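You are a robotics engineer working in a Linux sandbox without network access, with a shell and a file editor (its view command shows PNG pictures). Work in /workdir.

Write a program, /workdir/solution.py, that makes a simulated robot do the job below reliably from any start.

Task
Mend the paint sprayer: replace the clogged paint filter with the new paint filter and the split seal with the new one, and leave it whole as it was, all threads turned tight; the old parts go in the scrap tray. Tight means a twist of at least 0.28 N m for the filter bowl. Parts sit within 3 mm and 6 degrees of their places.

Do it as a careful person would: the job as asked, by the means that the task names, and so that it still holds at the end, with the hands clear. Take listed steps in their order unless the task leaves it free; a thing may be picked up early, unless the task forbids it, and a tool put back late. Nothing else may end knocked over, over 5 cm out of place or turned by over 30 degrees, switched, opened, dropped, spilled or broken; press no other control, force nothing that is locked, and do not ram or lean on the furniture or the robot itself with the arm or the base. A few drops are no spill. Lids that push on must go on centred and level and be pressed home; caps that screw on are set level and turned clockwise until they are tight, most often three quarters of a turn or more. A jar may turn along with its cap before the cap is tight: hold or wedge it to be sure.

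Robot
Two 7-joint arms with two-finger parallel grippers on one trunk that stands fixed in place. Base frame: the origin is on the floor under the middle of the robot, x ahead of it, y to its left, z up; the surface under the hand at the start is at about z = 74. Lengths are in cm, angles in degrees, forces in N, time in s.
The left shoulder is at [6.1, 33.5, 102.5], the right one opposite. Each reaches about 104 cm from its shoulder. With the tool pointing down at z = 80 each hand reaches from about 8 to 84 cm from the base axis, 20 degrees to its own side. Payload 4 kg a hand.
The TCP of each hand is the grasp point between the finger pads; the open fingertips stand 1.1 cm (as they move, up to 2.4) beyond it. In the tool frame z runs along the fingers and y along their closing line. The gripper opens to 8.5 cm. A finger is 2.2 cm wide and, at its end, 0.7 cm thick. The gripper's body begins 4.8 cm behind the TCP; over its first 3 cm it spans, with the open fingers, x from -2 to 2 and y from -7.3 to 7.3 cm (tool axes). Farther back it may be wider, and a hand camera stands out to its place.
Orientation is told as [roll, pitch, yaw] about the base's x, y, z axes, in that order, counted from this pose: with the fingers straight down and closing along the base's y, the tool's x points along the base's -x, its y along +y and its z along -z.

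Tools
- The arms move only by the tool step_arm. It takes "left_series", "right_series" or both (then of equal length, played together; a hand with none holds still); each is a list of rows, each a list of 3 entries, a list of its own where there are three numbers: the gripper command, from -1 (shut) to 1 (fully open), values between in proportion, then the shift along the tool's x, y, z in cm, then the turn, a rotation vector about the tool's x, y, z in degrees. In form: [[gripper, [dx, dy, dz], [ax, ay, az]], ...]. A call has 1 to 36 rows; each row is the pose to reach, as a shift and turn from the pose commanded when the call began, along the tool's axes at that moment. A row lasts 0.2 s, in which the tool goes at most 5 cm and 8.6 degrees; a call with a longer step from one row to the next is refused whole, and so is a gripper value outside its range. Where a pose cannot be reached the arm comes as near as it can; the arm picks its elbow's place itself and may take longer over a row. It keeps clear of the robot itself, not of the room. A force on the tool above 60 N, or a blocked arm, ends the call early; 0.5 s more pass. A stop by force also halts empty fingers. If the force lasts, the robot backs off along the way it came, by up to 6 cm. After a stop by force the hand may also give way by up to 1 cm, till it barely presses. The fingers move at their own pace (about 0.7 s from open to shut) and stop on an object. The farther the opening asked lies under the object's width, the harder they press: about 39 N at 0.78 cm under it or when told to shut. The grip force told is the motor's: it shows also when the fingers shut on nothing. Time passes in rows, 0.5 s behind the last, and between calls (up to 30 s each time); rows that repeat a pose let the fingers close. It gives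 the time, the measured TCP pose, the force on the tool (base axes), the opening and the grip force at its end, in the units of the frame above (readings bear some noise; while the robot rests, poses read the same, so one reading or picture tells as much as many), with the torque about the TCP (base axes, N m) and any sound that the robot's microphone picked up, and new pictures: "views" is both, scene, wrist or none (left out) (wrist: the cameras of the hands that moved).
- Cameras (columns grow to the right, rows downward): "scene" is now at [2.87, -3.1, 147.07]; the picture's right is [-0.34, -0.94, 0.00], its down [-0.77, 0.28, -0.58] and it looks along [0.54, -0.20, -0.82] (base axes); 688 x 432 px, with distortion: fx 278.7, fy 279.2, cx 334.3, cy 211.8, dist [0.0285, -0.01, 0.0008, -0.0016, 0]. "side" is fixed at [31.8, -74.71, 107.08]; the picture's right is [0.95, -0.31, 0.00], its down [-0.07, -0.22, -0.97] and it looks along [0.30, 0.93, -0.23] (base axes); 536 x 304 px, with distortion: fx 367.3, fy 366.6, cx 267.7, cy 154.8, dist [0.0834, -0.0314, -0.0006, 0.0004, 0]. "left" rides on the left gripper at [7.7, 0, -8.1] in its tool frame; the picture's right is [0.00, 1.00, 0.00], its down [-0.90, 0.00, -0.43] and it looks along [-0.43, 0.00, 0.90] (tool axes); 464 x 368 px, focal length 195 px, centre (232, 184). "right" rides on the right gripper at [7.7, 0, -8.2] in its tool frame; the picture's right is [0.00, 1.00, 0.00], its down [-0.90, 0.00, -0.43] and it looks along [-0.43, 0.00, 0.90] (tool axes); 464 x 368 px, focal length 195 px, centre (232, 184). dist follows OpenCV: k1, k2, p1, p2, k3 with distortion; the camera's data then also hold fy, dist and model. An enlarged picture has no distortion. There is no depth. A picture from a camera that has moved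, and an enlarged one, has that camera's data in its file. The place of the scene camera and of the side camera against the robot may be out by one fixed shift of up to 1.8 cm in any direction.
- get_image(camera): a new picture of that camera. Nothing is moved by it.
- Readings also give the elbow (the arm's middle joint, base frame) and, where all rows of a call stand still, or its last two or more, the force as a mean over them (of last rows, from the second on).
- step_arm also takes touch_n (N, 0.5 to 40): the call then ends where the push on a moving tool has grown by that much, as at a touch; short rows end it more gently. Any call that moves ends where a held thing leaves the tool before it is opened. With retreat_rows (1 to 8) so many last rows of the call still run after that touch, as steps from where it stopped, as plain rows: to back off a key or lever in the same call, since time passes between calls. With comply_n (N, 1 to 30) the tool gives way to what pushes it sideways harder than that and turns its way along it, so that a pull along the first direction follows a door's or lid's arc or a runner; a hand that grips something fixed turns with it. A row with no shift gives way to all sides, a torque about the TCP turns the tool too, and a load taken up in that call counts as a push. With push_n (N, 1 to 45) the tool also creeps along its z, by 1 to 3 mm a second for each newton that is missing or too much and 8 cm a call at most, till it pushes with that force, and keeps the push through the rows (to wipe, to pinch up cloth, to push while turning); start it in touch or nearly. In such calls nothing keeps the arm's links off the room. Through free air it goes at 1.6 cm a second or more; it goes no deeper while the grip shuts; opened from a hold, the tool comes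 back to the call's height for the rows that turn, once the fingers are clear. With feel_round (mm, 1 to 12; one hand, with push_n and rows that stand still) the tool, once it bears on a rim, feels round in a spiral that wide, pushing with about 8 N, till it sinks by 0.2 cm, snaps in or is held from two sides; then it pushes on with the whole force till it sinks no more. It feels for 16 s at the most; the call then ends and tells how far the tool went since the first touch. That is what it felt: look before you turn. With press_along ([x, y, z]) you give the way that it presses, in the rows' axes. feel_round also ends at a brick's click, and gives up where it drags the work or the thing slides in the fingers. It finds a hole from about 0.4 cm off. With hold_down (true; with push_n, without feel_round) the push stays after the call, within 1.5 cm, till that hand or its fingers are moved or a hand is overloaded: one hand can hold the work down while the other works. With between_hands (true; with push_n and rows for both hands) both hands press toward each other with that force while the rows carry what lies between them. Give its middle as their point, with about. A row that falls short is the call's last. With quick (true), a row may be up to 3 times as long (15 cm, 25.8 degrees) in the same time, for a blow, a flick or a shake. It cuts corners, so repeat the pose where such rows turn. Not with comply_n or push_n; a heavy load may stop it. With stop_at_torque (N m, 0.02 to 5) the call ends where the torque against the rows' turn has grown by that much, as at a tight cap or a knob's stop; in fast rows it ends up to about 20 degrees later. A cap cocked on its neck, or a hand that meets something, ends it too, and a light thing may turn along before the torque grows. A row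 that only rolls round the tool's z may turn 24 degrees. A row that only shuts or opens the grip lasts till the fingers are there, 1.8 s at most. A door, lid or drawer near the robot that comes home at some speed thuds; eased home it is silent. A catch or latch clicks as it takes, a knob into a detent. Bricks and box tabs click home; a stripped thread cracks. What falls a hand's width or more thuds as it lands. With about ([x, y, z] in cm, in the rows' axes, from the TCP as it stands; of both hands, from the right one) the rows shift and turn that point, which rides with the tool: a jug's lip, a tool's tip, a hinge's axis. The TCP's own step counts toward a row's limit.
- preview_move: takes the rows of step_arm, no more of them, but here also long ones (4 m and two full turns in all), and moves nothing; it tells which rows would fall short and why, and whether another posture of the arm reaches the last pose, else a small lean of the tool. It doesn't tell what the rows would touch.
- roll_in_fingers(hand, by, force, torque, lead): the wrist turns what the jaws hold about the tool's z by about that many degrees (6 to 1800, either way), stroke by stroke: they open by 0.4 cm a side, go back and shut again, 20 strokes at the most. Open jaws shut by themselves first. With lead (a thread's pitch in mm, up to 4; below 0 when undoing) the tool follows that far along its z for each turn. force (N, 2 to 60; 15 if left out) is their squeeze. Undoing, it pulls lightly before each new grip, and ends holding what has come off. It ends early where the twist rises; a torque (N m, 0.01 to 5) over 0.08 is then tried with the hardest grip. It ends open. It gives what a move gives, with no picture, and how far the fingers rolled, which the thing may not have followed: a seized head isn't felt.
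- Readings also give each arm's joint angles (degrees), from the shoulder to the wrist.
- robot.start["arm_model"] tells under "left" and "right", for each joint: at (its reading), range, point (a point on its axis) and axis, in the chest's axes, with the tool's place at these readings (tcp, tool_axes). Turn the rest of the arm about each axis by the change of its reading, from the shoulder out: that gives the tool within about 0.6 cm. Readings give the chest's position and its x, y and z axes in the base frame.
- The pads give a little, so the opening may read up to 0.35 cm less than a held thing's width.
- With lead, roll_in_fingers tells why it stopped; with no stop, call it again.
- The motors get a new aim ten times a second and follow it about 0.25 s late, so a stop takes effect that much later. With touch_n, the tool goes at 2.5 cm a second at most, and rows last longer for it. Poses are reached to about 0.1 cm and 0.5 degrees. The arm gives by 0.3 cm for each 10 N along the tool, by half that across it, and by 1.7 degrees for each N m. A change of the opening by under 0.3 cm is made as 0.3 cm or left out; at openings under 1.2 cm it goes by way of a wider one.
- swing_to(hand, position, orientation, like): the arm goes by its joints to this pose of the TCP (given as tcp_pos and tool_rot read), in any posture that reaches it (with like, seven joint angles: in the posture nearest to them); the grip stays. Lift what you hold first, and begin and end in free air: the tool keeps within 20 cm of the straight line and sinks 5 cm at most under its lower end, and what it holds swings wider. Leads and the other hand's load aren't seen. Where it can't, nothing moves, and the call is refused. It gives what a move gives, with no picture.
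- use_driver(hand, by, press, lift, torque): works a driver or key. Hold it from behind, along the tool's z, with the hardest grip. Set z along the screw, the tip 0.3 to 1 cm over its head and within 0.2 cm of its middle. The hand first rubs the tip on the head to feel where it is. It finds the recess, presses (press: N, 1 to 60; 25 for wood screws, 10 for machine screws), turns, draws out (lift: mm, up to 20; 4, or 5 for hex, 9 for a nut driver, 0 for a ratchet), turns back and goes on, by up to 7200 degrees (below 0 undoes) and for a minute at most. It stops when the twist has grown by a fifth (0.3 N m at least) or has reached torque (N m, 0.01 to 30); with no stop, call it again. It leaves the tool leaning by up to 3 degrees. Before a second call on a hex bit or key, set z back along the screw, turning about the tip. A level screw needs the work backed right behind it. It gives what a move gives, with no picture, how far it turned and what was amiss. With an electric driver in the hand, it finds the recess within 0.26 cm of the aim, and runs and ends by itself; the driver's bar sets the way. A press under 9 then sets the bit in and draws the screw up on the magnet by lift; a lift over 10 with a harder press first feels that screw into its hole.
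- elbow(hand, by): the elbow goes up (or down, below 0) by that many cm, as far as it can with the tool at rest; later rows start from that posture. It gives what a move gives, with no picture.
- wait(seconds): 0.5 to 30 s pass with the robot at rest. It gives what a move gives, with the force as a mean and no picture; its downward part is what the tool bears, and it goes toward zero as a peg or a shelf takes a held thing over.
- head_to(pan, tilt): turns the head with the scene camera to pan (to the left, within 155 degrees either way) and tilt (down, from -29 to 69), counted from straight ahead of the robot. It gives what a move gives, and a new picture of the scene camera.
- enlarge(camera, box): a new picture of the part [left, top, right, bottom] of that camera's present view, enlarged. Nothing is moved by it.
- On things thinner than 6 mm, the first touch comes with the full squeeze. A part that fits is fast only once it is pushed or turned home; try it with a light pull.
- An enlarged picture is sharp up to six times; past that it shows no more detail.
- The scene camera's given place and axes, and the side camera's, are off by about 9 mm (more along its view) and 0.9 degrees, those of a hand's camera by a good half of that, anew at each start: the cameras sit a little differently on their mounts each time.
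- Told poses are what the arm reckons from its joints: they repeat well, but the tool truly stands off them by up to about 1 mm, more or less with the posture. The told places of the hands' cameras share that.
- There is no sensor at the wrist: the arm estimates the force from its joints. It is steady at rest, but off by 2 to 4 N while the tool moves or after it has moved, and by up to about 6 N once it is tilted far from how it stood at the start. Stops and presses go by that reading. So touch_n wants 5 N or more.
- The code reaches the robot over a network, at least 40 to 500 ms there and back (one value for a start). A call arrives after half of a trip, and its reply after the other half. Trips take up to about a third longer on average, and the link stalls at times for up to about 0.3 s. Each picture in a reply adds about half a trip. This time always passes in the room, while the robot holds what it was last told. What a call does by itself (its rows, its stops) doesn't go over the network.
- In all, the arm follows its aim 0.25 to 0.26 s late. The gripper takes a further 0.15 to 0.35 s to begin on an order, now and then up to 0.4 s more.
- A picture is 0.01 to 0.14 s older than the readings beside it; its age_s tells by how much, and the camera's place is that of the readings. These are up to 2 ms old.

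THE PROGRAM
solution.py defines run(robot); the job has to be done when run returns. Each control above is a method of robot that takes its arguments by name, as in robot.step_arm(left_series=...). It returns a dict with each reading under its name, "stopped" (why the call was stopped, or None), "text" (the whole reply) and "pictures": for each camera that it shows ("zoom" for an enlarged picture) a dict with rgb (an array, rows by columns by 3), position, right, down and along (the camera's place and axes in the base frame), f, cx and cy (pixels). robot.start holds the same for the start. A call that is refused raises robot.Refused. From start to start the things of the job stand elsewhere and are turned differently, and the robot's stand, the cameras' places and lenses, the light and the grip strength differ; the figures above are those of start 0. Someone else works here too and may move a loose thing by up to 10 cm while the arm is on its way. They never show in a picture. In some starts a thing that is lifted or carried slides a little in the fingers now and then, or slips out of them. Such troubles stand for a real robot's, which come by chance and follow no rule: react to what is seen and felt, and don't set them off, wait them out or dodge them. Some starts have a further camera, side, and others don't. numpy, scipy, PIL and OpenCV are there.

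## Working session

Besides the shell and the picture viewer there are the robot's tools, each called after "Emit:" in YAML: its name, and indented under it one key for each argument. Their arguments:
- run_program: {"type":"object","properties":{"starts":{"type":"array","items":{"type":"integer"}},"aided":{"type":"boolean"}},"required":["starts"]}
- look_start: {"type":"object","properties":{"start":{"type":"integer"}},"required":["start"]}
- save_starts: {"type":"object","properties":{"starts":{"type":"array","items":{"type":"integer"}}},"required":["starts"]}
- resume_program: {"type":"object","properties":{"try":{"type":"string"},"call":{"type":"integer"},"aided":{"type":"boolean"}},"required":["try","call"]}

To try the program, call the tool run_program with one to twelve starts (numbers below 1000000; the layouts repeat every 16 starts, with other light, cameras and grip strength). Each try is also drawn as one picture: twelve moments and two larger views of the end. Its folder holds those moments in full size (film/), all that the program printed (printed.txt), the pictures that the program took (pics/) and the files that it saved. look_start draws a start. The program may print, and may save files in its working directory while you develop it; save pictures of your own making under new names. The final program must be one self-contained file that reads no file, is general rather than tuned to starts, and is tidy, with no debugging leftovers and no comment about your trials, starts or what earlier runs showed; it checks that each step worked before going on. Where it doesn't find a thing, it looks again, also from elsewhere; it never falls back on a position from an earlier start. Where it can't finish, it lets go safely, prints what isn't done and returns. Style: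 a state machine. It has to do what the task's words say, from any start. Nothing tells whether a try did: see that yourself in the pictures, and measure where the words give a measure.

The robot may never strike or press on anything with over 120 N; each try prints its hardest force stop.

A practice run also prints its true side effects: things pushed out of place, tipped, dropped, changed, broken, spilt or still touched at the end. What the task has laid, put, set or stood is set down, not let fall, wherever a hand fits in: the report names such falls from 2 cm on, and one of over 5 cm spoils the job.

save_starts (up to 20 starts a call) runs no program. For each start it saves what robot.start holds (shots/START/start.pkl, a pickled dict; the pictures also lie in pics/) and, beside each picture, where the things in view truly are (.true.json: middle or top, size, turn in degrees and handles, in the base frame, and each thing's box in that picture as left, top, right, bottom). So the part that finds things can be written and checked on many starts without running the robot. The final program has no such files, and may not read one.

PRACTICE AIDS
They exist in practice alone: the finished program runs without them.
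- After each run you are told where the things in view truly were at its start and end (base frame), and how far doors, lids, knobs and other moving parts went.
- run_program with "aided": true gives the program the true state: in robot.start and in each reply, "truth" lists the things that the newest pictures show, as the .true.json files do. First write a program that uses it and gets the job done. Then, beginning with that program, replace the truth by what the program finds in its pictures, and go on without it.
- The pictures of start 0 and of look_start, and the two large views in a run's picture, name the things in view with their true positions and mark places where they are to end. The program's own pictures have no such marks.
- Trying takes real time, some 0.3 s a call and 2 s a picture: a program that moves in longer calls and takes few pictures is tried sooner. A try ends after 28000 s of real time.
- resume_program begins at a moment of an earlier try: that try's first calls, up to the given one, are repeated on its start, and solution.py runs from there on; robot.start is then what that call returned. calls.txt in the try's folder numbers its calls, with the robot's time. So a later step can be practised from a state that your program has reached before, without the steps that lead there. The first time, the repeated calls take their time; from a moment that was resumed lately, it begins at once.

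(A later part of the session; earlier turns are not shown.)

```bash
cd /workdir && cat src/30_arm.py src/40_bench.py
```

```text
# ---------------------------------------------------------------- the arms

def fingertip(opening):
    """How far the fingertips stand beyond the TCP."""
    swing = -0.094 + opening / 11.43
    return 5.715 * np.sqrt(1 - swing ** 2) - 3.24


def hand_boxes(pose, opening):
    """The hand and the wrist as boxes."""
    half, tip = opening / 2, fingertip(opening)
    spans = [((-2.0, -4.0, -8.0), (2.0, 4.0, -4.8)),
             ((-3.7, -3.7, -16.0), (3.7, 3.7, -7.8)),
             ((-4.4, -4.4, -35.0), (4.4, 4.4, -16.0)),
             ((-5.5, -2.0, -11.8), (-3.0, 2.0, -7.4)),
             ((3.5, -4.7, -16.5), (8.2, 4.7, -13.2)),
             ((3.5, -1.0, -12.5), (7.0, 1.0, -9.0)),
             ((6.2, -2.2, -10.8), (9.8, 2.2, -7.4))]
    fingers = [(PAD_HALF_WIDTH, half, half + 0.7, tip - 3.75, tip),
               (0.8, half + 0.7, half + 1.3, tip - 3.75, tip - 1.0),
               (1.6, half + 0.3, half + 2.3, tip - 5.0, tip - 3.4),
               (2.0, half * 0.5, half + 3.1, -4.8, tip - 4.6),
               (1.6, 3.0, 6.0 + 0.15 * opening, -9.5 + 0.3 * (FULL_OPENING - opening), -4.2)]
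    for x, inner, outer, back, front in fingers:
        spans += [((-x, inner, back), (x, outer, front)), ((-x, -outer, back), (x, -inner, front))]
    return [Box("hand", pose, low, high) for low, high in spans]


@functools.lru_cache(maxsize=None)
def hand_points(tenths):
    """Points over the hand in its own frame, at an opening given in mm."""
    boxes = hand_boxes(Pose(np.zeros(3), np.eye(3)), tenths / 10)
    return np.concatenate([box.surface(1.1 if box.half.max() < 2.1 else 2.2 if box.half.max() < 5 else 4.4)
                           for box in boxes])


def split_attitude(R):
    """A tool orientation as its lean from straight down (a level rotation vector) and its heading."""
    lean = least_turn(-UP, R[:, 2])
    return turn_of(lean), heading_of(-(lean.T @ R)[:, 0])


def attitude(lean, heading):
    return turn(lean) @ turn(UP * heading) @ FINGERS_DOWN


def straight(start, goal, step=3.5, degrees=7.5):
    """The poses of a straight move."""
    count = max(np.linalg.norm(goal.p - start.p) / step, np.linalg.norm(turn_of(start.R.T @ goal.R)) / degrees)
    count = max(int(np.ceil(count)), 1)
    return [start.toward(goal, i / count) for i in range(1, count + 1)]


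class Arm:
    """One arm with its hand and camera."""

    def __init__(self, robot, side):
        self.robot, self.side = robot, side
        self.outward = 1.0 if side == "left" else -1.0
        start = robot.start
        model = start["arm_model"][side]
        chest = Pose(start["chest position"], np.array(start["chest axes"]).T)
        joints = chest.to_world(model["point"])
        self.shoulder = joints[1]
        self.upper, self.fore = np.linalg.norm(joints[3] - joints[1]), np.linalg.norm(joints[5] - joints[3])
        self.wrist_length = np.linalg.norm(chest.to_world(model["tcp"]) - joints[5])
        self.grip = 1.0
        still = {side + "_series": [[self.grip, [0, 0, 0], [0, 0, 0]]]}
        self.lens = dict(self.read(robot.step_arm(**still, views="wrist"))["pictures"][side])
        self.camera = self.pose.inverse().carrying(View(self.lens).told)
        self.mount = np.zeros(6)
        self.load = None
        self.rest = Pose([34.0, 40.0 * self.outward, 112.0], attitude(np.zeros(3), 45.0 * self.outward))

    def read(self, reply):
        self.pose = Pose(reply[self.side + "_tcp_pos"],
                         Rotation.from_euler("xyz", reply[self.side + "_tool_rot"], degrees=True).as_matrix()
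                         @ FINGERS_DOWN)
        self.opening = reply[self.side + "_opening"]
        self.force = np.array(reply[self.side + "_contact_force"])
        self.torque = np.array(reply[self.side + "_wrist_torque"])
        self.joints = reply[self.side + "_joint angles"]
        self.roll = self.outward * self.joints[6]
        return reply

    # -- what the arm can reach

    def posture(self, pose):
        """Spare length of the arm, bend of the wrist, roll of the hand and twist of the forearm at a pose."""
        tool_z = pose.R[:, 2]
        span = pose.p - self.wrist_length * tool_z - self.shoulder
        length, longest = np.linalg.norm(span), self.upper + self.fore
        along = span / length
        usable = min(length, longest - 0.01)
        foot = (self.upper ** 2 - self.fore ** 2 + usable ** 2) / (2 * usable)
        side = unit(np.cross(UP, along))
        bulge = unit(np.cross(along, side) + 0.18 * self.outward * side)
        forearm = unit(usable * along - foot * along - np.sqrt(max(self.upper ** 2 - foot ** 2, 0)) * bulge)
        hinge = np.cross(forearm, tool_z)
        return (longest - length, angle_between(forearm, tool_z), wrapped(270 - heading_of(hinge @ pose.R)),
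                angle_between(hinge, np.cross(bulge, along)))

    def strain(self, pose):
        """Nought for an easy pose, infinite for one that is out of reach."""
        spare, bend, roll, twist = self.posture(pose)
        if spare < 1.2 or not 22 < bend < 111 or abs(roll) > 156 or twist > 115:
            return np.inf
        return (0.2 * max(4.0 - spare, 0) ** 2 + 0.015 * max(9.0 - spare, 0) ** 2
                + 0.005 * max(bend - 98, 38 - bend, 0) ** 2 + 0.001 * max(abs(roll) - 120, 0) ** 2
                + 0.003 * max(twist - 80, 0) ** 2)

    def drawn_in(self, pose, spare=2.0):
        """The pose, moved level toward the shoulder as far as its reach needs."""
        span = pose.p - self.wrist_length * pose.R[:, 2] - self.shoulder
        widest = np.sqrt(max((self.upper + self.fore - spare) ** 2 - span[2] ** 2, 1.0))
        level = at_height(span, 0)
        return pose.shifted(-unit(level) * max(np.linalg.norm(level) - widest, 0))

    def eye(self, pose):
        return pose.carrying(self.camera).to_world(self.mount[:3])

    # -- moving

    def follow(self, poses, hold=1, **options):
        """Plays the poses; gives the reason for an early stop, or None."""
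        poses = list(poses)
        while poses:
            start, rows = self.pose, []
            for pose in poses[:36 - hold]:
                turned = turn_of(start.R.T @ pose.R)
                if rows and np.linalg.norm(turned) > 160:
                    break
                rows.append([self.grip, start.to_local(pose.p).tolist(), turned.tolist()])
            poses = poses[len(rows):]
            reply = self.read(self.robot.step_arm(**{self.side + "_series": rows + rows[-1:] * hold},
                                                  views="none", **options))
            if reply["stopped"]:
                return reply["stopped"]
            if "out of reach" in reply["text"] and np.linalg.norm(start.to_world(rows[-1][1]) - self.pose.p) > 0.6:
                return "the way is out of reach"
        return None

    def go(self, poses, **options):
        stop = self.follow(poses, **options)
        if stop:
            raise Setback(f"the {self.side} hand was stopped: {stop}")

    def shift(self, by, step=2.5, **options):
        self.go(straight(self.pose, self.pose.shifted(by), step), **options)

    def settle(self, goal, within=0.02):
        """Trims the pose in free air till it reads as the goal."""
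        for _ in range(4):
            if (np.linalg.norm(goal.p - self.pose.p) < within
                    and np.linalg.norm(turn_of(self.pose.R.T @ goal.R)) < 10 * within):
                return
            self.go(straight(self.pose, goal, 1.5))

    def feel(self, by, newtons=6.0, step=0.15):
        """Moves gently till a touch; tells whether there was one."""
        return self.follow(straight(self.pose, self.pose.shifted(by), step), touch_n=newtons) is not None

    def feel_round(self, millimetres):
        """Presses lightly down and feels in a spiral for the way in."""
        self.follow([self.pose], hold=2, push_n=8, feel_round=millimetres, press_along=(-UP @ self.pose.R).tolist())

    def roll_part(self, degrees, **options):
        """Turns the threaded part between the fingers; gives how far they rolled, and why they stopped."""
        reply = self.read(self.robot.roll_in_fingers(hand=self.side, by=degrees, force=30,
                                                     lead=THREAD_PITCH_MM * int(np.sign(degrees)), **options))
        self.grip = min(self.opening / FULL_OPENING * 2 - 1, 1.0)
        return abs(reply["fingers rolled"]), reply["stopped"] or ""

    def set_opening(self, width):
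        self.grip = float(np.clip(width / FULL_OPENING * 2 - 1, -1, 1))
        self.follow([self.pose], hold=2)

    def check_hold(self):
        """Makes sure that the load is still between the fingers."""
        if self.load is not None and not -0.6 < self.opening - 2 * self.load.radius < 0.4:
            name, self.load = self.load.name, None
            raise Setback(f"the {name} is not in the fingers")

    # -- looking

    def look(self, points=None):
        """A picture from the hand's camera, enlarged on the points if there are any."""
        if points is None:
            picture = self.robot.get_image(camera=self.side)["pictures"][self.side]
        else:
            whole = View(self.lens)
            whole.told = self.pose.carrying(self.camera)
            whole.remount(self.mount)
            picture = enlarged(self.robot, self.side, whole, points)
        view = View(picture, self.mount)
        view.tool = view.told.carrying(self.camera.inverse())
        view.hand = hand_boxes(view.tool, self.opening)
        view.blockers = list(view.hand)
        return view


def enlarged(robot, camera, whole, points):
    height, width = whole.rgb.shape[:2]
    pixels, size = whole.project(points), np.array([width, height])
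    half = np.clip((pixels.max(0) - pixels.min(0)) / 2, size / 12, size / 2)
    middle = np.clip((pixels.max(0) + pixels.min(0)) / 2, half, size - half)
    box = [int(v) for v in np.concatenate([middle - half, middle + half])]
    return robot.enlarge(camera=camera, box=box)["pictures"]["zoom"]


def ball(centre, radius):
    return centre + radius * np.vstack([np.eye(3), -np.eye(3)])


# ---------------------------------------------------------------- the bench

def filter_at(name, centre, axis=UP):
    return Cylinder(name, centre, axis, FILTER_RADIUS, FILTER_LENGTH)


def seal_at(name, centre, axis=UP):
    return Cylinder(name, centre, axis, SEAL_RADIUS, SEAL_THICKNESS)


def bowl_at(centre, axis=UP):
    return Cylinder("bowl", centre, axis, CAP_RADIUS, BOWL_LENGTH)


def post(name, foot, radius, low, high):
    return Cylinder(name, foot + UP * (low + high) / 2, UP, radius, high - low)


class Bench:
    """What is known of the things on the bench."""

    def __init__(self):
        self.sprayer = self.block = self.tray = None
        self.parts = {}
        self.clear_ground()

    def neck(self, height):
        return self.sprayer.p + UP * height

    def solids(self, without=()):
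        solids = [Box("bench", level_pose(UP * BENCH_Z, 0), (-200, -200, -20), (200, 200, 0))]
        if self.sprayer is not None:
            solids += [Box(name, self.sprayer, low, high) for name, (low, high) in SPRAYER_BOXES.items()]
            solids += [post("neck", self.sprayer.p, *step) for step in NECK_STEPS]
        if self.block is not None:
            solids += [Box("block", self.block, *BLOCK_BOX),
                       post("peg", self.block.p, PEG_RADIUS, 0, PEG_SHOULDER + SEAL_THICKNESS),
                       post("socket", self.block.to_world([SOCKET_AT, 0, 0]), SOCKET_RADIUS, 0, SOCKET_TOP)]
        if self.tray is not None:
            solids += [Box("tray", Pose(self.tray.p, self.tray.R @ turn(UP * side)),
                           (TRAY_HALF - TRAY_WALL, -TRAY_HALF, 0), (TRAY_HALF, TRAY_HALF, TRAY_HEIGHT))
                       for side in (0, 90, 180, 270)]
        return [solid for solid in solids + list(self.parts.values()) if solid.name not in without]

    def cruising_height(self):
        """A height that clears everything on the bench."""
        if self.sprayer is None:
            return BENCH_Z + TALLEST + 1.5
        return max(solid.top() for solid in self.solids()) + 2.5

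    def claim(self, points):
        """Widens the ground that the job's things are known to cover."""
        self.ground = np.concatenate([self.ground, np.atleast_2d(points)[:, :2]])

    def outside(self, points, before=0.0):
        """How far points lie beyond that ground, with a strip before it added."""
        corners = np.concatenate([self.ground, self.ground - [before, 0.0]]).astype(np.float32)
        corners = cv2.convexHull(corners, clockwise=False)[:, 0].astype(float)
        sides = unit(np.roll(corners, -1, 0) - corners)
        normals = np.column_stack([sides[:, 1], -sides[:, 0]])
        return (points[..., :2] @ normals.T - np.sum(corners * normals, 1)).max(-1)

    def clear_ground(self):
        self.ground = np.zeros((0, 2))


# ---------------------------------------------------------------- planning

def body_of(opening, load=None):
    """Points over the hand and what it holds, in the tool's frame."""
    points = hand_points(int(round(opening * 10)))
    return points if load is None else np.concatenate([points, load.surface(1.0)])


def raised(pose, body, height):
    return pose.shifted(UP * max(height - pose.to_world(body)[:, 2].min(), 0))


def subdivided(corners):
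    return [pose for start, goal in zip(corners, corners[1:]) for pose in straight(start, goal)]


def load_for(part, slant, bite):
    """The part in the tool's frame when it is gripped near its top, bite from the fingertips.

    With a slant above nought the hand leans so that its camera is on the upper side."""
    axis = np.array([np.sin(np.radians(slant)), 0, -np.cos(np.radians(slant))])
    centre = UP * (fingertip(2 * part.radius) - bite) - axis * max(part.length / 2 - 1.3, 0)
    return Cylinder(part.name, centre, axis, part.radius, part.length)


def aligned(pose, load, target):
    """The nearest pose that has the load where the target is."""
    R = least_turn(pose.R @ load.axis, target.axis) @ pose.R
    return Pose(target.centre - R @ load.centre, R)


def holding_poses(load, target):
    """The poses all round the target's axis that have the load there, with the fingers pointing downward."""
    closing = unit([0, 1, 0] - load.axis * load.axis[1])
    in_tool = np.column_stack([np.cross(closing, load.axis), closing, load.axis])
    frame = turn(UP * heading_of(target.axis)) @ turn([0, angle_between(UP, target.axis), 0])
    turns = [frame @ turn(UP * spin) @ in_tool.T for spin in range(0, 360, 15 if target.axis[2] > 0.5 else 180)]
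    return [Pose(target.centre - R @ load.centre, R) for R in turns if R[2, 2] < -0.5]


class Planner:
    """Weighs poses and routes against the bench."""

    def __init__(self, bench):
        self.bench = bench

    def risk(self, poses, body, without=()):
        """Nought where the body stays well clear at all the poses, infinite where it touches."""
        points = np.concatenate([pose.to_world(body) for pose in poses])
        unknown = np.minimum(self.bench.outside(points, 14.0), BENCH_Z + UNKNOWN_HEIGHT - points[:, 2]).max()
        risk = 0.1 * max(unknown - 3.0, 0) ** 2
        points = points[points[:, 2] < BENCH_Z + TALLEST + 2]
        for solid in self.bench.solids(without) if len(points) else ():
            room = solid.distance(points).min()
            if room < 0.05:
                return np.inf
            risk += max(2.0 - room, 0) ** 2 / (room + 0.1)
        return risk

    def climb(self, arm, pose, body):
        """The poses from this one up to the cruising height."""
        rise = raised(pose, body, self.bench.cruising_height()).p[2] - pose.p[2]
        return [pose] + [arm.drawn_in(pose.shifted(UP * h), min(2.0, arm.posture(pose)[0]))
                         for h in np.linspace(0, rise, int(np.ceil(rise / 2.8)) + 1)[1:]]

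    def sweep(self, arm, start, goal, body=None):
        """Poses from start to goal, the hand rolling the way round that its wrist allows.

        With a body, they keep it at the cruising height."""
        (lean0, heading0), (lean1, heading1) = split_attitude(start.R), split_attitude(goal.R)
        spare = min(2.0, arm.posture(start)[0], arm.posture(goal)[0])
        height, short, best = self.bench.cruising_height(), wrapped(heading1 - heading0), None
        for swing in (short, short - 360 * np.sign(short)):
            count = np.ceil(max(np.linalg.norm(goal.p - start.p) / 3.2,
                                np.hypot(swing, np.linalg.norm(lean1 - lean0)) / 6.5, 1))
            poses = [Pose(start.p + s * (goal.p - start.p), attitude(lean0 + s * (lean1 - lean0), heading0 + s * swing))
                     for s in np.linspace(0, 1, int(count) + 1)]
            poses[1:-1] = [arm.drawn_in(pose if body is None else raised(pose, body, height), spare)
                           for pose in poses[1:-1]]
            rolls = np.unwrap([arm.roll] + [arm.posture(pose)[2] for pose in poses], period=360)
            if best is None or abs(rolls[-1]) < best[0] - 90:
                best = abs(rolls[-1]), poses
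        return best[1]

    def route(self, arm, goal):
        """Straight to a near goal if the way is free; else up, across and down."""
        body = body_of(arm.opening, arm.load)
        if np.linalg.norm(goal.p - arm.pose.p) < 8:
            direct = self.sweep(arm, arm.pose, goal)
            if self.risk(direct, body) < self.risk([arm.pose, goal], body) + 0.3 < np.inf:
                return subdivided(direct)
        up, down = self.climb(arm, arm.pose, body), self.climb(arm, goal, body)[::-1]
        return subdivided(up[:-1] + self.sweep(arm, up[-1], down[0], body) + down[1:])

    def effort(self, arm, pose):
        """A small cost for the way to a pose."""
        return 0.01 * np.linalg.norm(pose.p - arm.pose.p) + 0.002 * abs(arm.posture(pose)[2] - arm.roll)

    def best_pose(self, arm, load, targets, rise, limit=np.inf):
        """The (cost, pose, target) that is best for taking or leaving the load at one of the (cost, target)s.

        The hand comes and goes straight down and up by rise."""
        width, best = 2 * load.radius, (limit, None, None)
        hand = np.concatenate([body_of(width)[::2], body_of(width + FINGER_ROOM)])
        laden = body_of(width, load)
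        options = [(cost + arm.strain(pose) + arm.strain(pose.shifted(UP * rise)) + self.effort(arm, pose), pose, target)
                   for cost, target in targets for pose in holding_poses(load, target)]
        for cost, pose, target in sorted(options, key=lambda option: option[0]):
            if cost >= best[0]:
                break
            cost += self.risk([pose, pose.shifted(UP * 2.0)], hand, [load.name])
            if cost < best[0]:
                climb = self.climb(arm, pose.shifted(UP * rise), laden)
                cost += 0.5 * self.risk(climb, hand[::2], [load.name])
                best = min(best, (cost, pose, target), key=lambda option: option[0])
        return best

    def best_grip(self, arms, parts, grips, targets, rises):
        """The (arm, load, pose, part) that is best for taking one of the parts to one of the targets, or None.

        grips are (cost, slant, bite); rises are for the taking and the leaving."""
        least, best = np.inf, None
        for (cost, slant, bite), arm in itertools.product(sorted(grips), arms):
            load = load_for(parts[0], slant, bite)
            taking, pose, part = self.best_pose(arm, load, [(cost, part) for part in parts], rises[0], least)
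            if pose is not None:
                leaving, there, _ = self.best_pose(arm, load, targets, rises[1], least - taking)
                if there is not None:
                    least, best = taking + leaving, (arm, load, pose, part)
        return best

    def viewpoints(self, arm, point, radius, eyes):
        """Each (cost, pose, eye's number) that puts the camera at one of the eyes with a free view round the point."""
        body, found = body_of(arm.opening, arm.load), []
        lowest = self.bench.cruising_height()
        leans = [np.zeros(3)] + [size * turn(UP * way)[0] for size in (14, 28) for way in range(0, 360, 60)]
        for lean, heading in itertools.product(leans, range(0, 360, 30)):
            R = attitude(lean, heading)
            hang = (body @ R[2]).min()
            for k, eye in enumerate(eyes):
                pose = Pose(eye - R @ arm.camera.to_world(arm.mount[:3]), R)
                x, y, z = (point - eye) @ R
                wide = np.degrees(radius / np.linalg.norm(point - eye))
                if (pose.p[2] + hang > lowest and -15 + wide < np.degrees(np.arctan2(-x, z)) < 30 - wide
                        and abs(np.degrees(np.arctan2(y, z))) < 42 - wide):
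                    cost = arm.strain(pose)
                    if cost < np.inf:
                        found.append((cost + self.risk([pose], body[::3]), pose, k))
        return found

    def eyes_over(self, point, radius, slopes):
        """Places for a camera, above a point and aside from it by these slopes."""
        height = max(self.bench.cruising_height() + 13.5 - point[2], 2.9 * radius)
        return [point + height * (UP + slope * turn(UP * way)[0])
                for slope in slopes for way in (range(0, 360, 60) if slope else (0,))]

    def calibration_poses(self, arm, point, count=6):
        """Views of a point that tell the most about the camera's mount, in the order of the wrist's roll."""
        options = self.viewpoints(arm, point, 3.0, self.eyes_over(point, 3.0, (0, 0.3, 0.6)))
        options = [(cost, pose) for cost, pose, _ in options if cost < 2.0]
        if len(options) < count:
            return []

        def swayed(seen):
            return np.hstack([-np.eye(3), np.radians(np.cross(np.eye(3), seen))])

        lessons = []
        for _, pose in options:
            camera = pose.carrying(arm.camera)
            x, y, z = seen = camera.to_local(point)
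            lens = np.array([[1, 0, -x / z], [0, 1, -y / z], [0, 0, 0.25]]) / 0.04
            slopes = lens @ np.hstack([swayed(seen), camera.R.T])
            lessons.append(slopes.T @ slopes)
        wanted = np.vstack([swayed(arm.camera.to_local([0, 0, depth])) for depth in (0, 8, 20)])
        known, chosen = np.diag(np.concatenate([MOUNT_SPREAD, [3.0, 3.0, 0.1]]) ** -2), []
        for _ in range(count):
            doubt = np.einsum("ij,njk,ik->n", wanted, np.linalg.inv(known + np.array(lessons))[:, :6, :6], wanted)
            best = int(np.argmin(np.log(doubt) + 0.03 * np.array([cost for cost, _ in options])))
            known = known + lessons.pop(best)
            chosen.append(options.pop(best)[1])
        return sorted(chosen, key=lambda pose: abs(arm.posture(pose)[2] - 180 * np.sign(arm.roll)))
```

```bash
cd /workdir && cat src/50_find.py src/52_find2.py
```

```text
# ---------------------------------------------------------------- finding things

def level_map(view, image, centre, half, step):
    """The image laid out on the level of centre, with the place of each cell and whether it shows."""
    ticks = np.arange(-half, half + step / 2, step)
    places = centre + np.stack(np.meshgrid(ticks, ticks, [0.0], indexing="ij"), -1)[:, :, 0]
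    pixels = view.project(places)
    return sample(image, pixels), places, view.inside(pixels)


def spot_ring(view, near, half):
    """The middle of the orange ring that lies level within half of near, or None."""
    step = 0.16
    image, places, shown = level_map(view, view.layer("orange"), near, half + 3, step)
    x, y = np.meshgrid(*[np.arange(-18, 19) * step] * 2, indexing="ij")
    radius, sector = np.hypot(x, y), np.floor(np.arctan2(y, x) / np.pi * 4) % 8

    def mean_over(low, high, part):
        kernel = ((radius > low) & (radius < high) & part).astype(np.float32)
        return cv2.filter2D(image, -1, kernel / kernel.sum())

    steps = [mean_over(1.55, 2.0, sector == k) - np.maximum(mean_over(0.6, 1.2, sector == k),
                                                            mean_over(2.35, 2.8, sector == k)) for k in range(8)]
    score = np.sort(steps, axis=0)[1:5].mean(0) * shown
    best = np.unravel_index(score.argmax(), score.shape)
    return places[best] if score[best] > 0.035 else None


def measure_ring(view, seal, spread, reaches=(0.3, 0.15, 0.07, 0.04)):
    """The orange ring fitted near a guess, or None; spread is for its place and its tilt."""
    side = frame_about(seal.axis)[:, :2]

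    def ring_of(x):
        return seal_at(seal.name, x[:3], turn(side @ x[3:]) @ seal.axis)

    numbers, shares = fit_edges([view], "orange", lambda x, _: ring_edge(view.pose.p, ring_of(x)),
                                [*seal.centre, 0, 0], spread, reaches)
    return ring_of(numbers) if shares[0] > 0.5 else None


def ring_edge(eye, seal):
    return cylinder_edge(eye, seal.centre, seal.axis, SEAL_RADIUS, SEAL_OUTLINE, side_count=1)


def solve_mount(views, marks, centre):
    """The camera's mount and the ring's middle, from the pixels at which the views show it."""
    def misses(x):
        for view in views:
            view.remount(x[:6])
        off = [(view.project(x[6:]) - mark) / view.scale_at(x[6:]) / 0.05 for view, mark in zip(views, marks)]
        return np.concatenate(off + [x[:6] / MOUNT_SPREAD, (x[6:] - centre) / [3.0, 3.0, 0.2]])

    fit = least_squares(misses, np.concatenate([np.zeros(6), centre]))
    return fit.x[:6], fit.x[6:], np.abs(misses(fit.x)[:2 * len(views)]).max() * 0.05


def refine_mount(views, mount, centre):
    """The same from the ring's whole outline."""
    def model(x, view):
        view.remount(x[:6])
        return ring_edge(view.pose.p, seal_at("new seal", x[6:]))

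    numbers, _ = fit_edges(views, "orange", model, np.concatenate([mount, centre]),
                           np.concatenate([MOUNT_SPREAD, [1.0, 1.0, 0.1]]), (0.2, 0.1, 0.05))
    return numbers[:6], numbers[6:]


def spot_gearboxes(view):
    """The middles of the green patches that have the gearbox's size, the best first."""
    found = []
    for patch in view.patches("green"):
        middle, long, short, heading = footprint(view, patch, BENCH_Z + 10.5)
        filled = len(patch) / max(cv2.contourArea(cv2.convexHull(patch.astype(np.float32))), 1)
        if 7.0 < short and long < 19.0 and filled > 0.6:
            found.append((abs(short - 9.5) + 3 * (1 - filled), middle, heading))
    return [entry[1:] for entry in sorted(found, key=lambda entry: entry[0])]


def fit_level_box(view, layer, pose, corners, rounding, reaches):
    """A level box's pose fitted near a guess, and the share of its outline that the picture bears out."""
    def pose_of(x):
        return level_pose([x[0], x[1], pose.p[2]], x[2])

    numbers, shares = fit_edges([view], layer, lambda x, _: box_edge(view.pose.p, Box("", pose_of(x), *corners), rounding),
                                [*pose.p[:2], heading_of(pose.R[:, 0])], [3.0, 3.0, 15.0], reaches)
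    return pose_of(numbers), shares[0]


def find_disc(view, near, radii, half, step=0.12):
    """The middle of some level circles, sought within half of near, and how well they show."""
    edge = join_edges([circle_edge(near, UP, radius, 40) for radius in radii])
    shifts = level_grid(half, step)
    scores = match_edge(view, edge, shifts, 0.6 * step)
    return near + shifts[scores.argmax()], scores.max()


def find_standing_bowl(view, top, half):
    """The bowl whose top is within half of a guess, or None."""
    top, _ = find_disc(view, top - UP * 0.15, (CAP_FACE, CAP_RADIUS), half)
    bowl, share = measure_bowl(view, bowl_at(top + UP * (0.15 - BOWL_LENGTH / 2)), [0.3, 0.3, 0.4, 0.1, 0.1], False)
    log('bowl share',round(share,2),bowl.end(1))
    return bowl if share > 0.5 else None


def find_sprayer(view):
    """The pose of the sprayer, with its bowl on, from a view from above; or None."""
    corners = np.array(SPRAYER_BOXES["gearbox"])
    for middle, heading in spot_gearboxes(view)[:2]:
        found = []
        for quarter in range(4):
            R = turn(UP * (heading + 90 * quarter))
            guess = Pose(at_height(middle - R @ corners.mean(0), BENCH_Z), R)
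            pose, share = fit_level_box(view, "green", guess, corners, GEARBOX_ROUNDING, (1.5, 0.7, 0.3))
            top, score = find_disc(view, pose.p + UP * (BOWL_HOME + BOWL_LENGTH - 0.15), (CAP_FACE, CAP_RADIUS), 1.2)
            found.append((score * (share > 0.4), pose, top))
        _, pose, top = max(found, key=lambda entry: entry[0])
        bowl = find_standing_bowl(view, top + UP * 0.15, 0.2)
        if bowl is not None:
            swing = heading_of(pose.to_world(corners.mean(0)) - bowl.centre) - heading_of(corners.mean(0))
            return level_pose(at_height(bowl.centre, BENCH_Z), swing)
    return None


def find_block(view, ring):
    """The pose of the block on whose peg the ring lies, or None."""
    top = np.array([(x, y, BLOCK_BOX[1][2]) for x in np.arange(3.0, 8.6, 0.5) for y in (-2.3, -1.9, 1.9, 2.3)])
    poses = [level_pose(at_height(ring, BENCH_Z), heading) for heading in range(0, 360, 4)]
    pixels = view.project(np.array([pose.to_world(top) for pose in poses]))
    brightness = np.where(view.inside(pixels), sample(view.layer("colour")[..., 1], pixels), 0).mean(1)
    pose, share = fit_level_box(view, "colour", poses[brightness.argmax()], BLOCK_BOX, 0.05, (0.5, 0.2))
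    return pose if share > 0.45 and flat_distance(pose.p, ring) < 0.8 else None


def spot_tray(view):
    """A rough pose of the red tray, or None."""
    for patch in view.patches("red")[:3]:
        middle, long, short, heading = footprint(view, patch, BENCH_Z + TRAY_HEIGHT - 0.7)
        if 8.0 < short and 11.0 < long < 20.0:
            return level_pose(at_height(middle, BENCH_Z), heading)
    return None


def find_tray(view):
    guess = spot_tray(view)
    if guess is None:
        return None
    corners = (-TRAY_HALF, -TRAY_HALF, 0), (TRAY_HALF, TRAY_HALF, TRAY_HEIGHT)
    pose, share = fit_level_box(view, "red", guess, corners, 0.2, (1.5, 0.7, 0.3))
    return pose if share > 0.55 else None


def filter_edge(eye, part):
    """The edges of the filter's two coloured caps."""
    parts = []
    for end in (1, -1):
        axis = end * part.axis
        inner = part.end(end) - axis * FILTER_CAP
        points, tangents, out, _ = circle_edge(inner, axis, FILTER_RADIUS if (eye - inner) @ axis > 0 else MESH_RADIUS, 48)
        parts.append((points, tangents, 0.2 * out - axis, np.sum(unit(eye - points) * out, 1) > 0.1))
        points, tangents, out, shown = cylinder_edge(eye, part.end(end) - axis * (FILTER_CAP + FILTER_BEVEL) / 2, axis,
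                                                     FILTER_RADIUS, FILTER_CAP - FILTER_BEVEL, 48, 5)
        parts.append((points, tangents, out, shown & ((points - part.end(end)) @ axis > 0.02 - FILTER_CAP)))
    return join_edges(parts)


def measure_filter(views, part, spread, reaches=(0.4, 0.2, 0.1, 0.05)):
    """The new filter fitted near a guess, and the least share of its edges that a view bears out.

    spread is for its place and its tilt."""
    side = frame_about(part.axis)[:, :2]

    def part_of(x):
        return filter_at(part.name, x[:3], turn(side @ x[3:]) @ part.axis)

    numbers, shares = fit_edges(views, "blue", lambda x, view: filter_edge(view.pose.p, part_of(x)),
                                [*part.centre, 0, 0], spread, reaches)
    return part_of(numbers), shares.min()


def find_filter(view):
    """The new filter, standing or lying, from the blue patches of its caps; or None."""
    patches = [patch for patch in view.patches("blue")[:5]
               if len(patch) > 0.25 * view.scale_at(view.on_level(patch[0], BENCH_Z)) ** 2]
    guesses = []
    for patch in patches:
        corners = cv2.convexHull(patch.astype(np.float32))[:, 0]
        middle = cv2.minEnclosingCircle(corners)[0]
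        top = view.on_level(middle, BENCH_Z + FILTER_LENGTH)
        guesses.append(filter_at("new filter", top - UP * (FILTER_LENGTH - FILTER_CAP) / 2))
    for one, other in itertools.combinations(patches, 2):
        a, b = (view.on_level(patch.mean(0), BENCH_Z + FILTER_RADIUS + 0.3) for patch in (one, other))
        if abs(flat_distance(a, b) - (FILTER_LENGTH - FILTER_CAP)) < 1.2:
            guesses.append(filter_at("new filter", at_height((a + b) / 2, BENCH_Z + FILTER_RADIUS), b - a))
    fits = [measure_filter([view], guess, [1, 1, 0.5, 0.5, 0.5] if guess.axis[2] > 0.5 else [1, 1, 0.2, 5, 5],
                           (0.6, 0.3, 0.15, 0.08)) for guess in guesses]
    part, share = max(fits, key=lambda fit: fit[1], default=(None, 0))
    return part if share > 0.45 else None


def neck_edge(eye, foot, covered):
    """The rims of the neck; covered leaves out those under the seal."""
    parts = [circle_edge(foot + UP * height, UP, radius, 48) for radius, height in NECK_TOP_RIMS]
    for radius, height in () if covered else NECK_SIDE_RIMS:
        points, tangents, out, _ = circle_edge(foot + UP * height, UP, radius, 48)
        parts.append((points, tangents, out, out @ unit(at_height(eye - foot, 0)) > 0.1))
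    return join_edges(parts)


def measure_neck(view, foot, covered, half=0.5):
    """The foot of the open neck, sought level within half of a guess, and how much of it shows."""
    points, tangents, out, shown = neck_edge(view.pose.p, foot, covered)
    shown = shown & view.sees(points)
    if shown.sum() < 40:
        return foot, 0.0
    shifts = level_grid(half, 0.04)
    foot = foot + shifts[match_edge(view, (points, tangents, out, shown), shifts, 0.03).argmax()]
    numbers, shares = fit_edges([view], "colour", lambda x, _: neck_edge(view.pose.p, foot + [*x, 0], covered),
                                [0, 0], [0.1, 0.1], (0.06, 0.04))
    return foot + [*numbers, 0], shares[0]


def bowl_edge(eye, bowl, whole):
    """The edges of the bowl's cap, and if whole, of its barrel and collar too."""
    top, foot, axis = bowl.end(1), bowl.end(-1), bowl.axis
    parts = [circle_edge(top, axis, CAP_FACE, 48), circle_edge(top - 0.3 * axis, axis, CAP_RADIUS, 48)]
    if whole:
        points, tangents, out, _ = circle_edge(foot, axis, COLLAR_RADIUS, 120)
        parts.append((points, tangents, out, np.sum(unit(eye - points) * out, 1) > 0.02))
        parts.append(tuple(column[-24:] for column in cylinder_edge(eye, foot + 5.5 * axis, axis, BARREL_RADIUS, 5.5, 8, 12)))
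    return join_edges(parts)


def measure_bowl(view, bowl, spread, whole, reaches=(0.25, 0.12, 0.06)):
    """The bowl fitted near a guess, and the share of its edges that show; spread is for its top's place and its tilt."""
    side = frame_about(bowl.axis)[:, :2]

    def bowl_of(x):
        axis = turn(side @ x[3:]) @ bowl.axis
        return bowl_at(x[:3] - axis * BOWL_LENGTH / 2, axis)

    numbers, shares = fit_edges([view], "colour", lambda x, _: bowl_edge(view.pose.p, bowl_of(x), whole),
                                [*bowl.end(1), 0, 0], spread, reaches)
    return bowl_of(numbers), shares[0]


def plain_room(view, centre, half, solids):
    """Places on the bench round centre, and how far plain bench shows round each.

    The bench's colour is taken from beside the solids that stand on it."""
    step = 0.4
    image, places, shown = level_map(view, view.layer("colour"), at_height(centre, BENCH_Z), half, step)
    shown &= view.sees(places)
    apart = np.min([solid.distance(places) for solid in solids], axis=0)
    sure = shown & (apart > 1.5) & (apart < 6.0)
    sure[sure] = in_sight(view.pose.p, places[sure], solids)
    if sure.sum() < 100:
        return places, np.zeros(shown.shape)
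    light = image.mean(2)
    tint = image - light[..., None]
    grain = np.hypot(*np.gradient(cv2.GaussianBlur(light, (0, 0), 0.8)))
    plain = (shown & (np.linalg.norm(tint - np.median(tint[sure], axis=0), axis=2) < 0.1)
             & (np.abs(light - np.median(light[sure]) - 0.05) < 0.4) & (grain < 0.05))
    plain = cv2.medianBlur(np.pad(plain, 2).astype(np.uint8), 3)
    room = cv2.distanceTransform(plain, cv2.DIST_L2, 5)[2:-2, 2:-2] * step
    _, patches = cv2.connectedComponents((room > 0.7).astype(np.uint8))
    return places, room * np.isin(patches, np.flatnonzero(np.bincount(patches[sure]) > 20))
```

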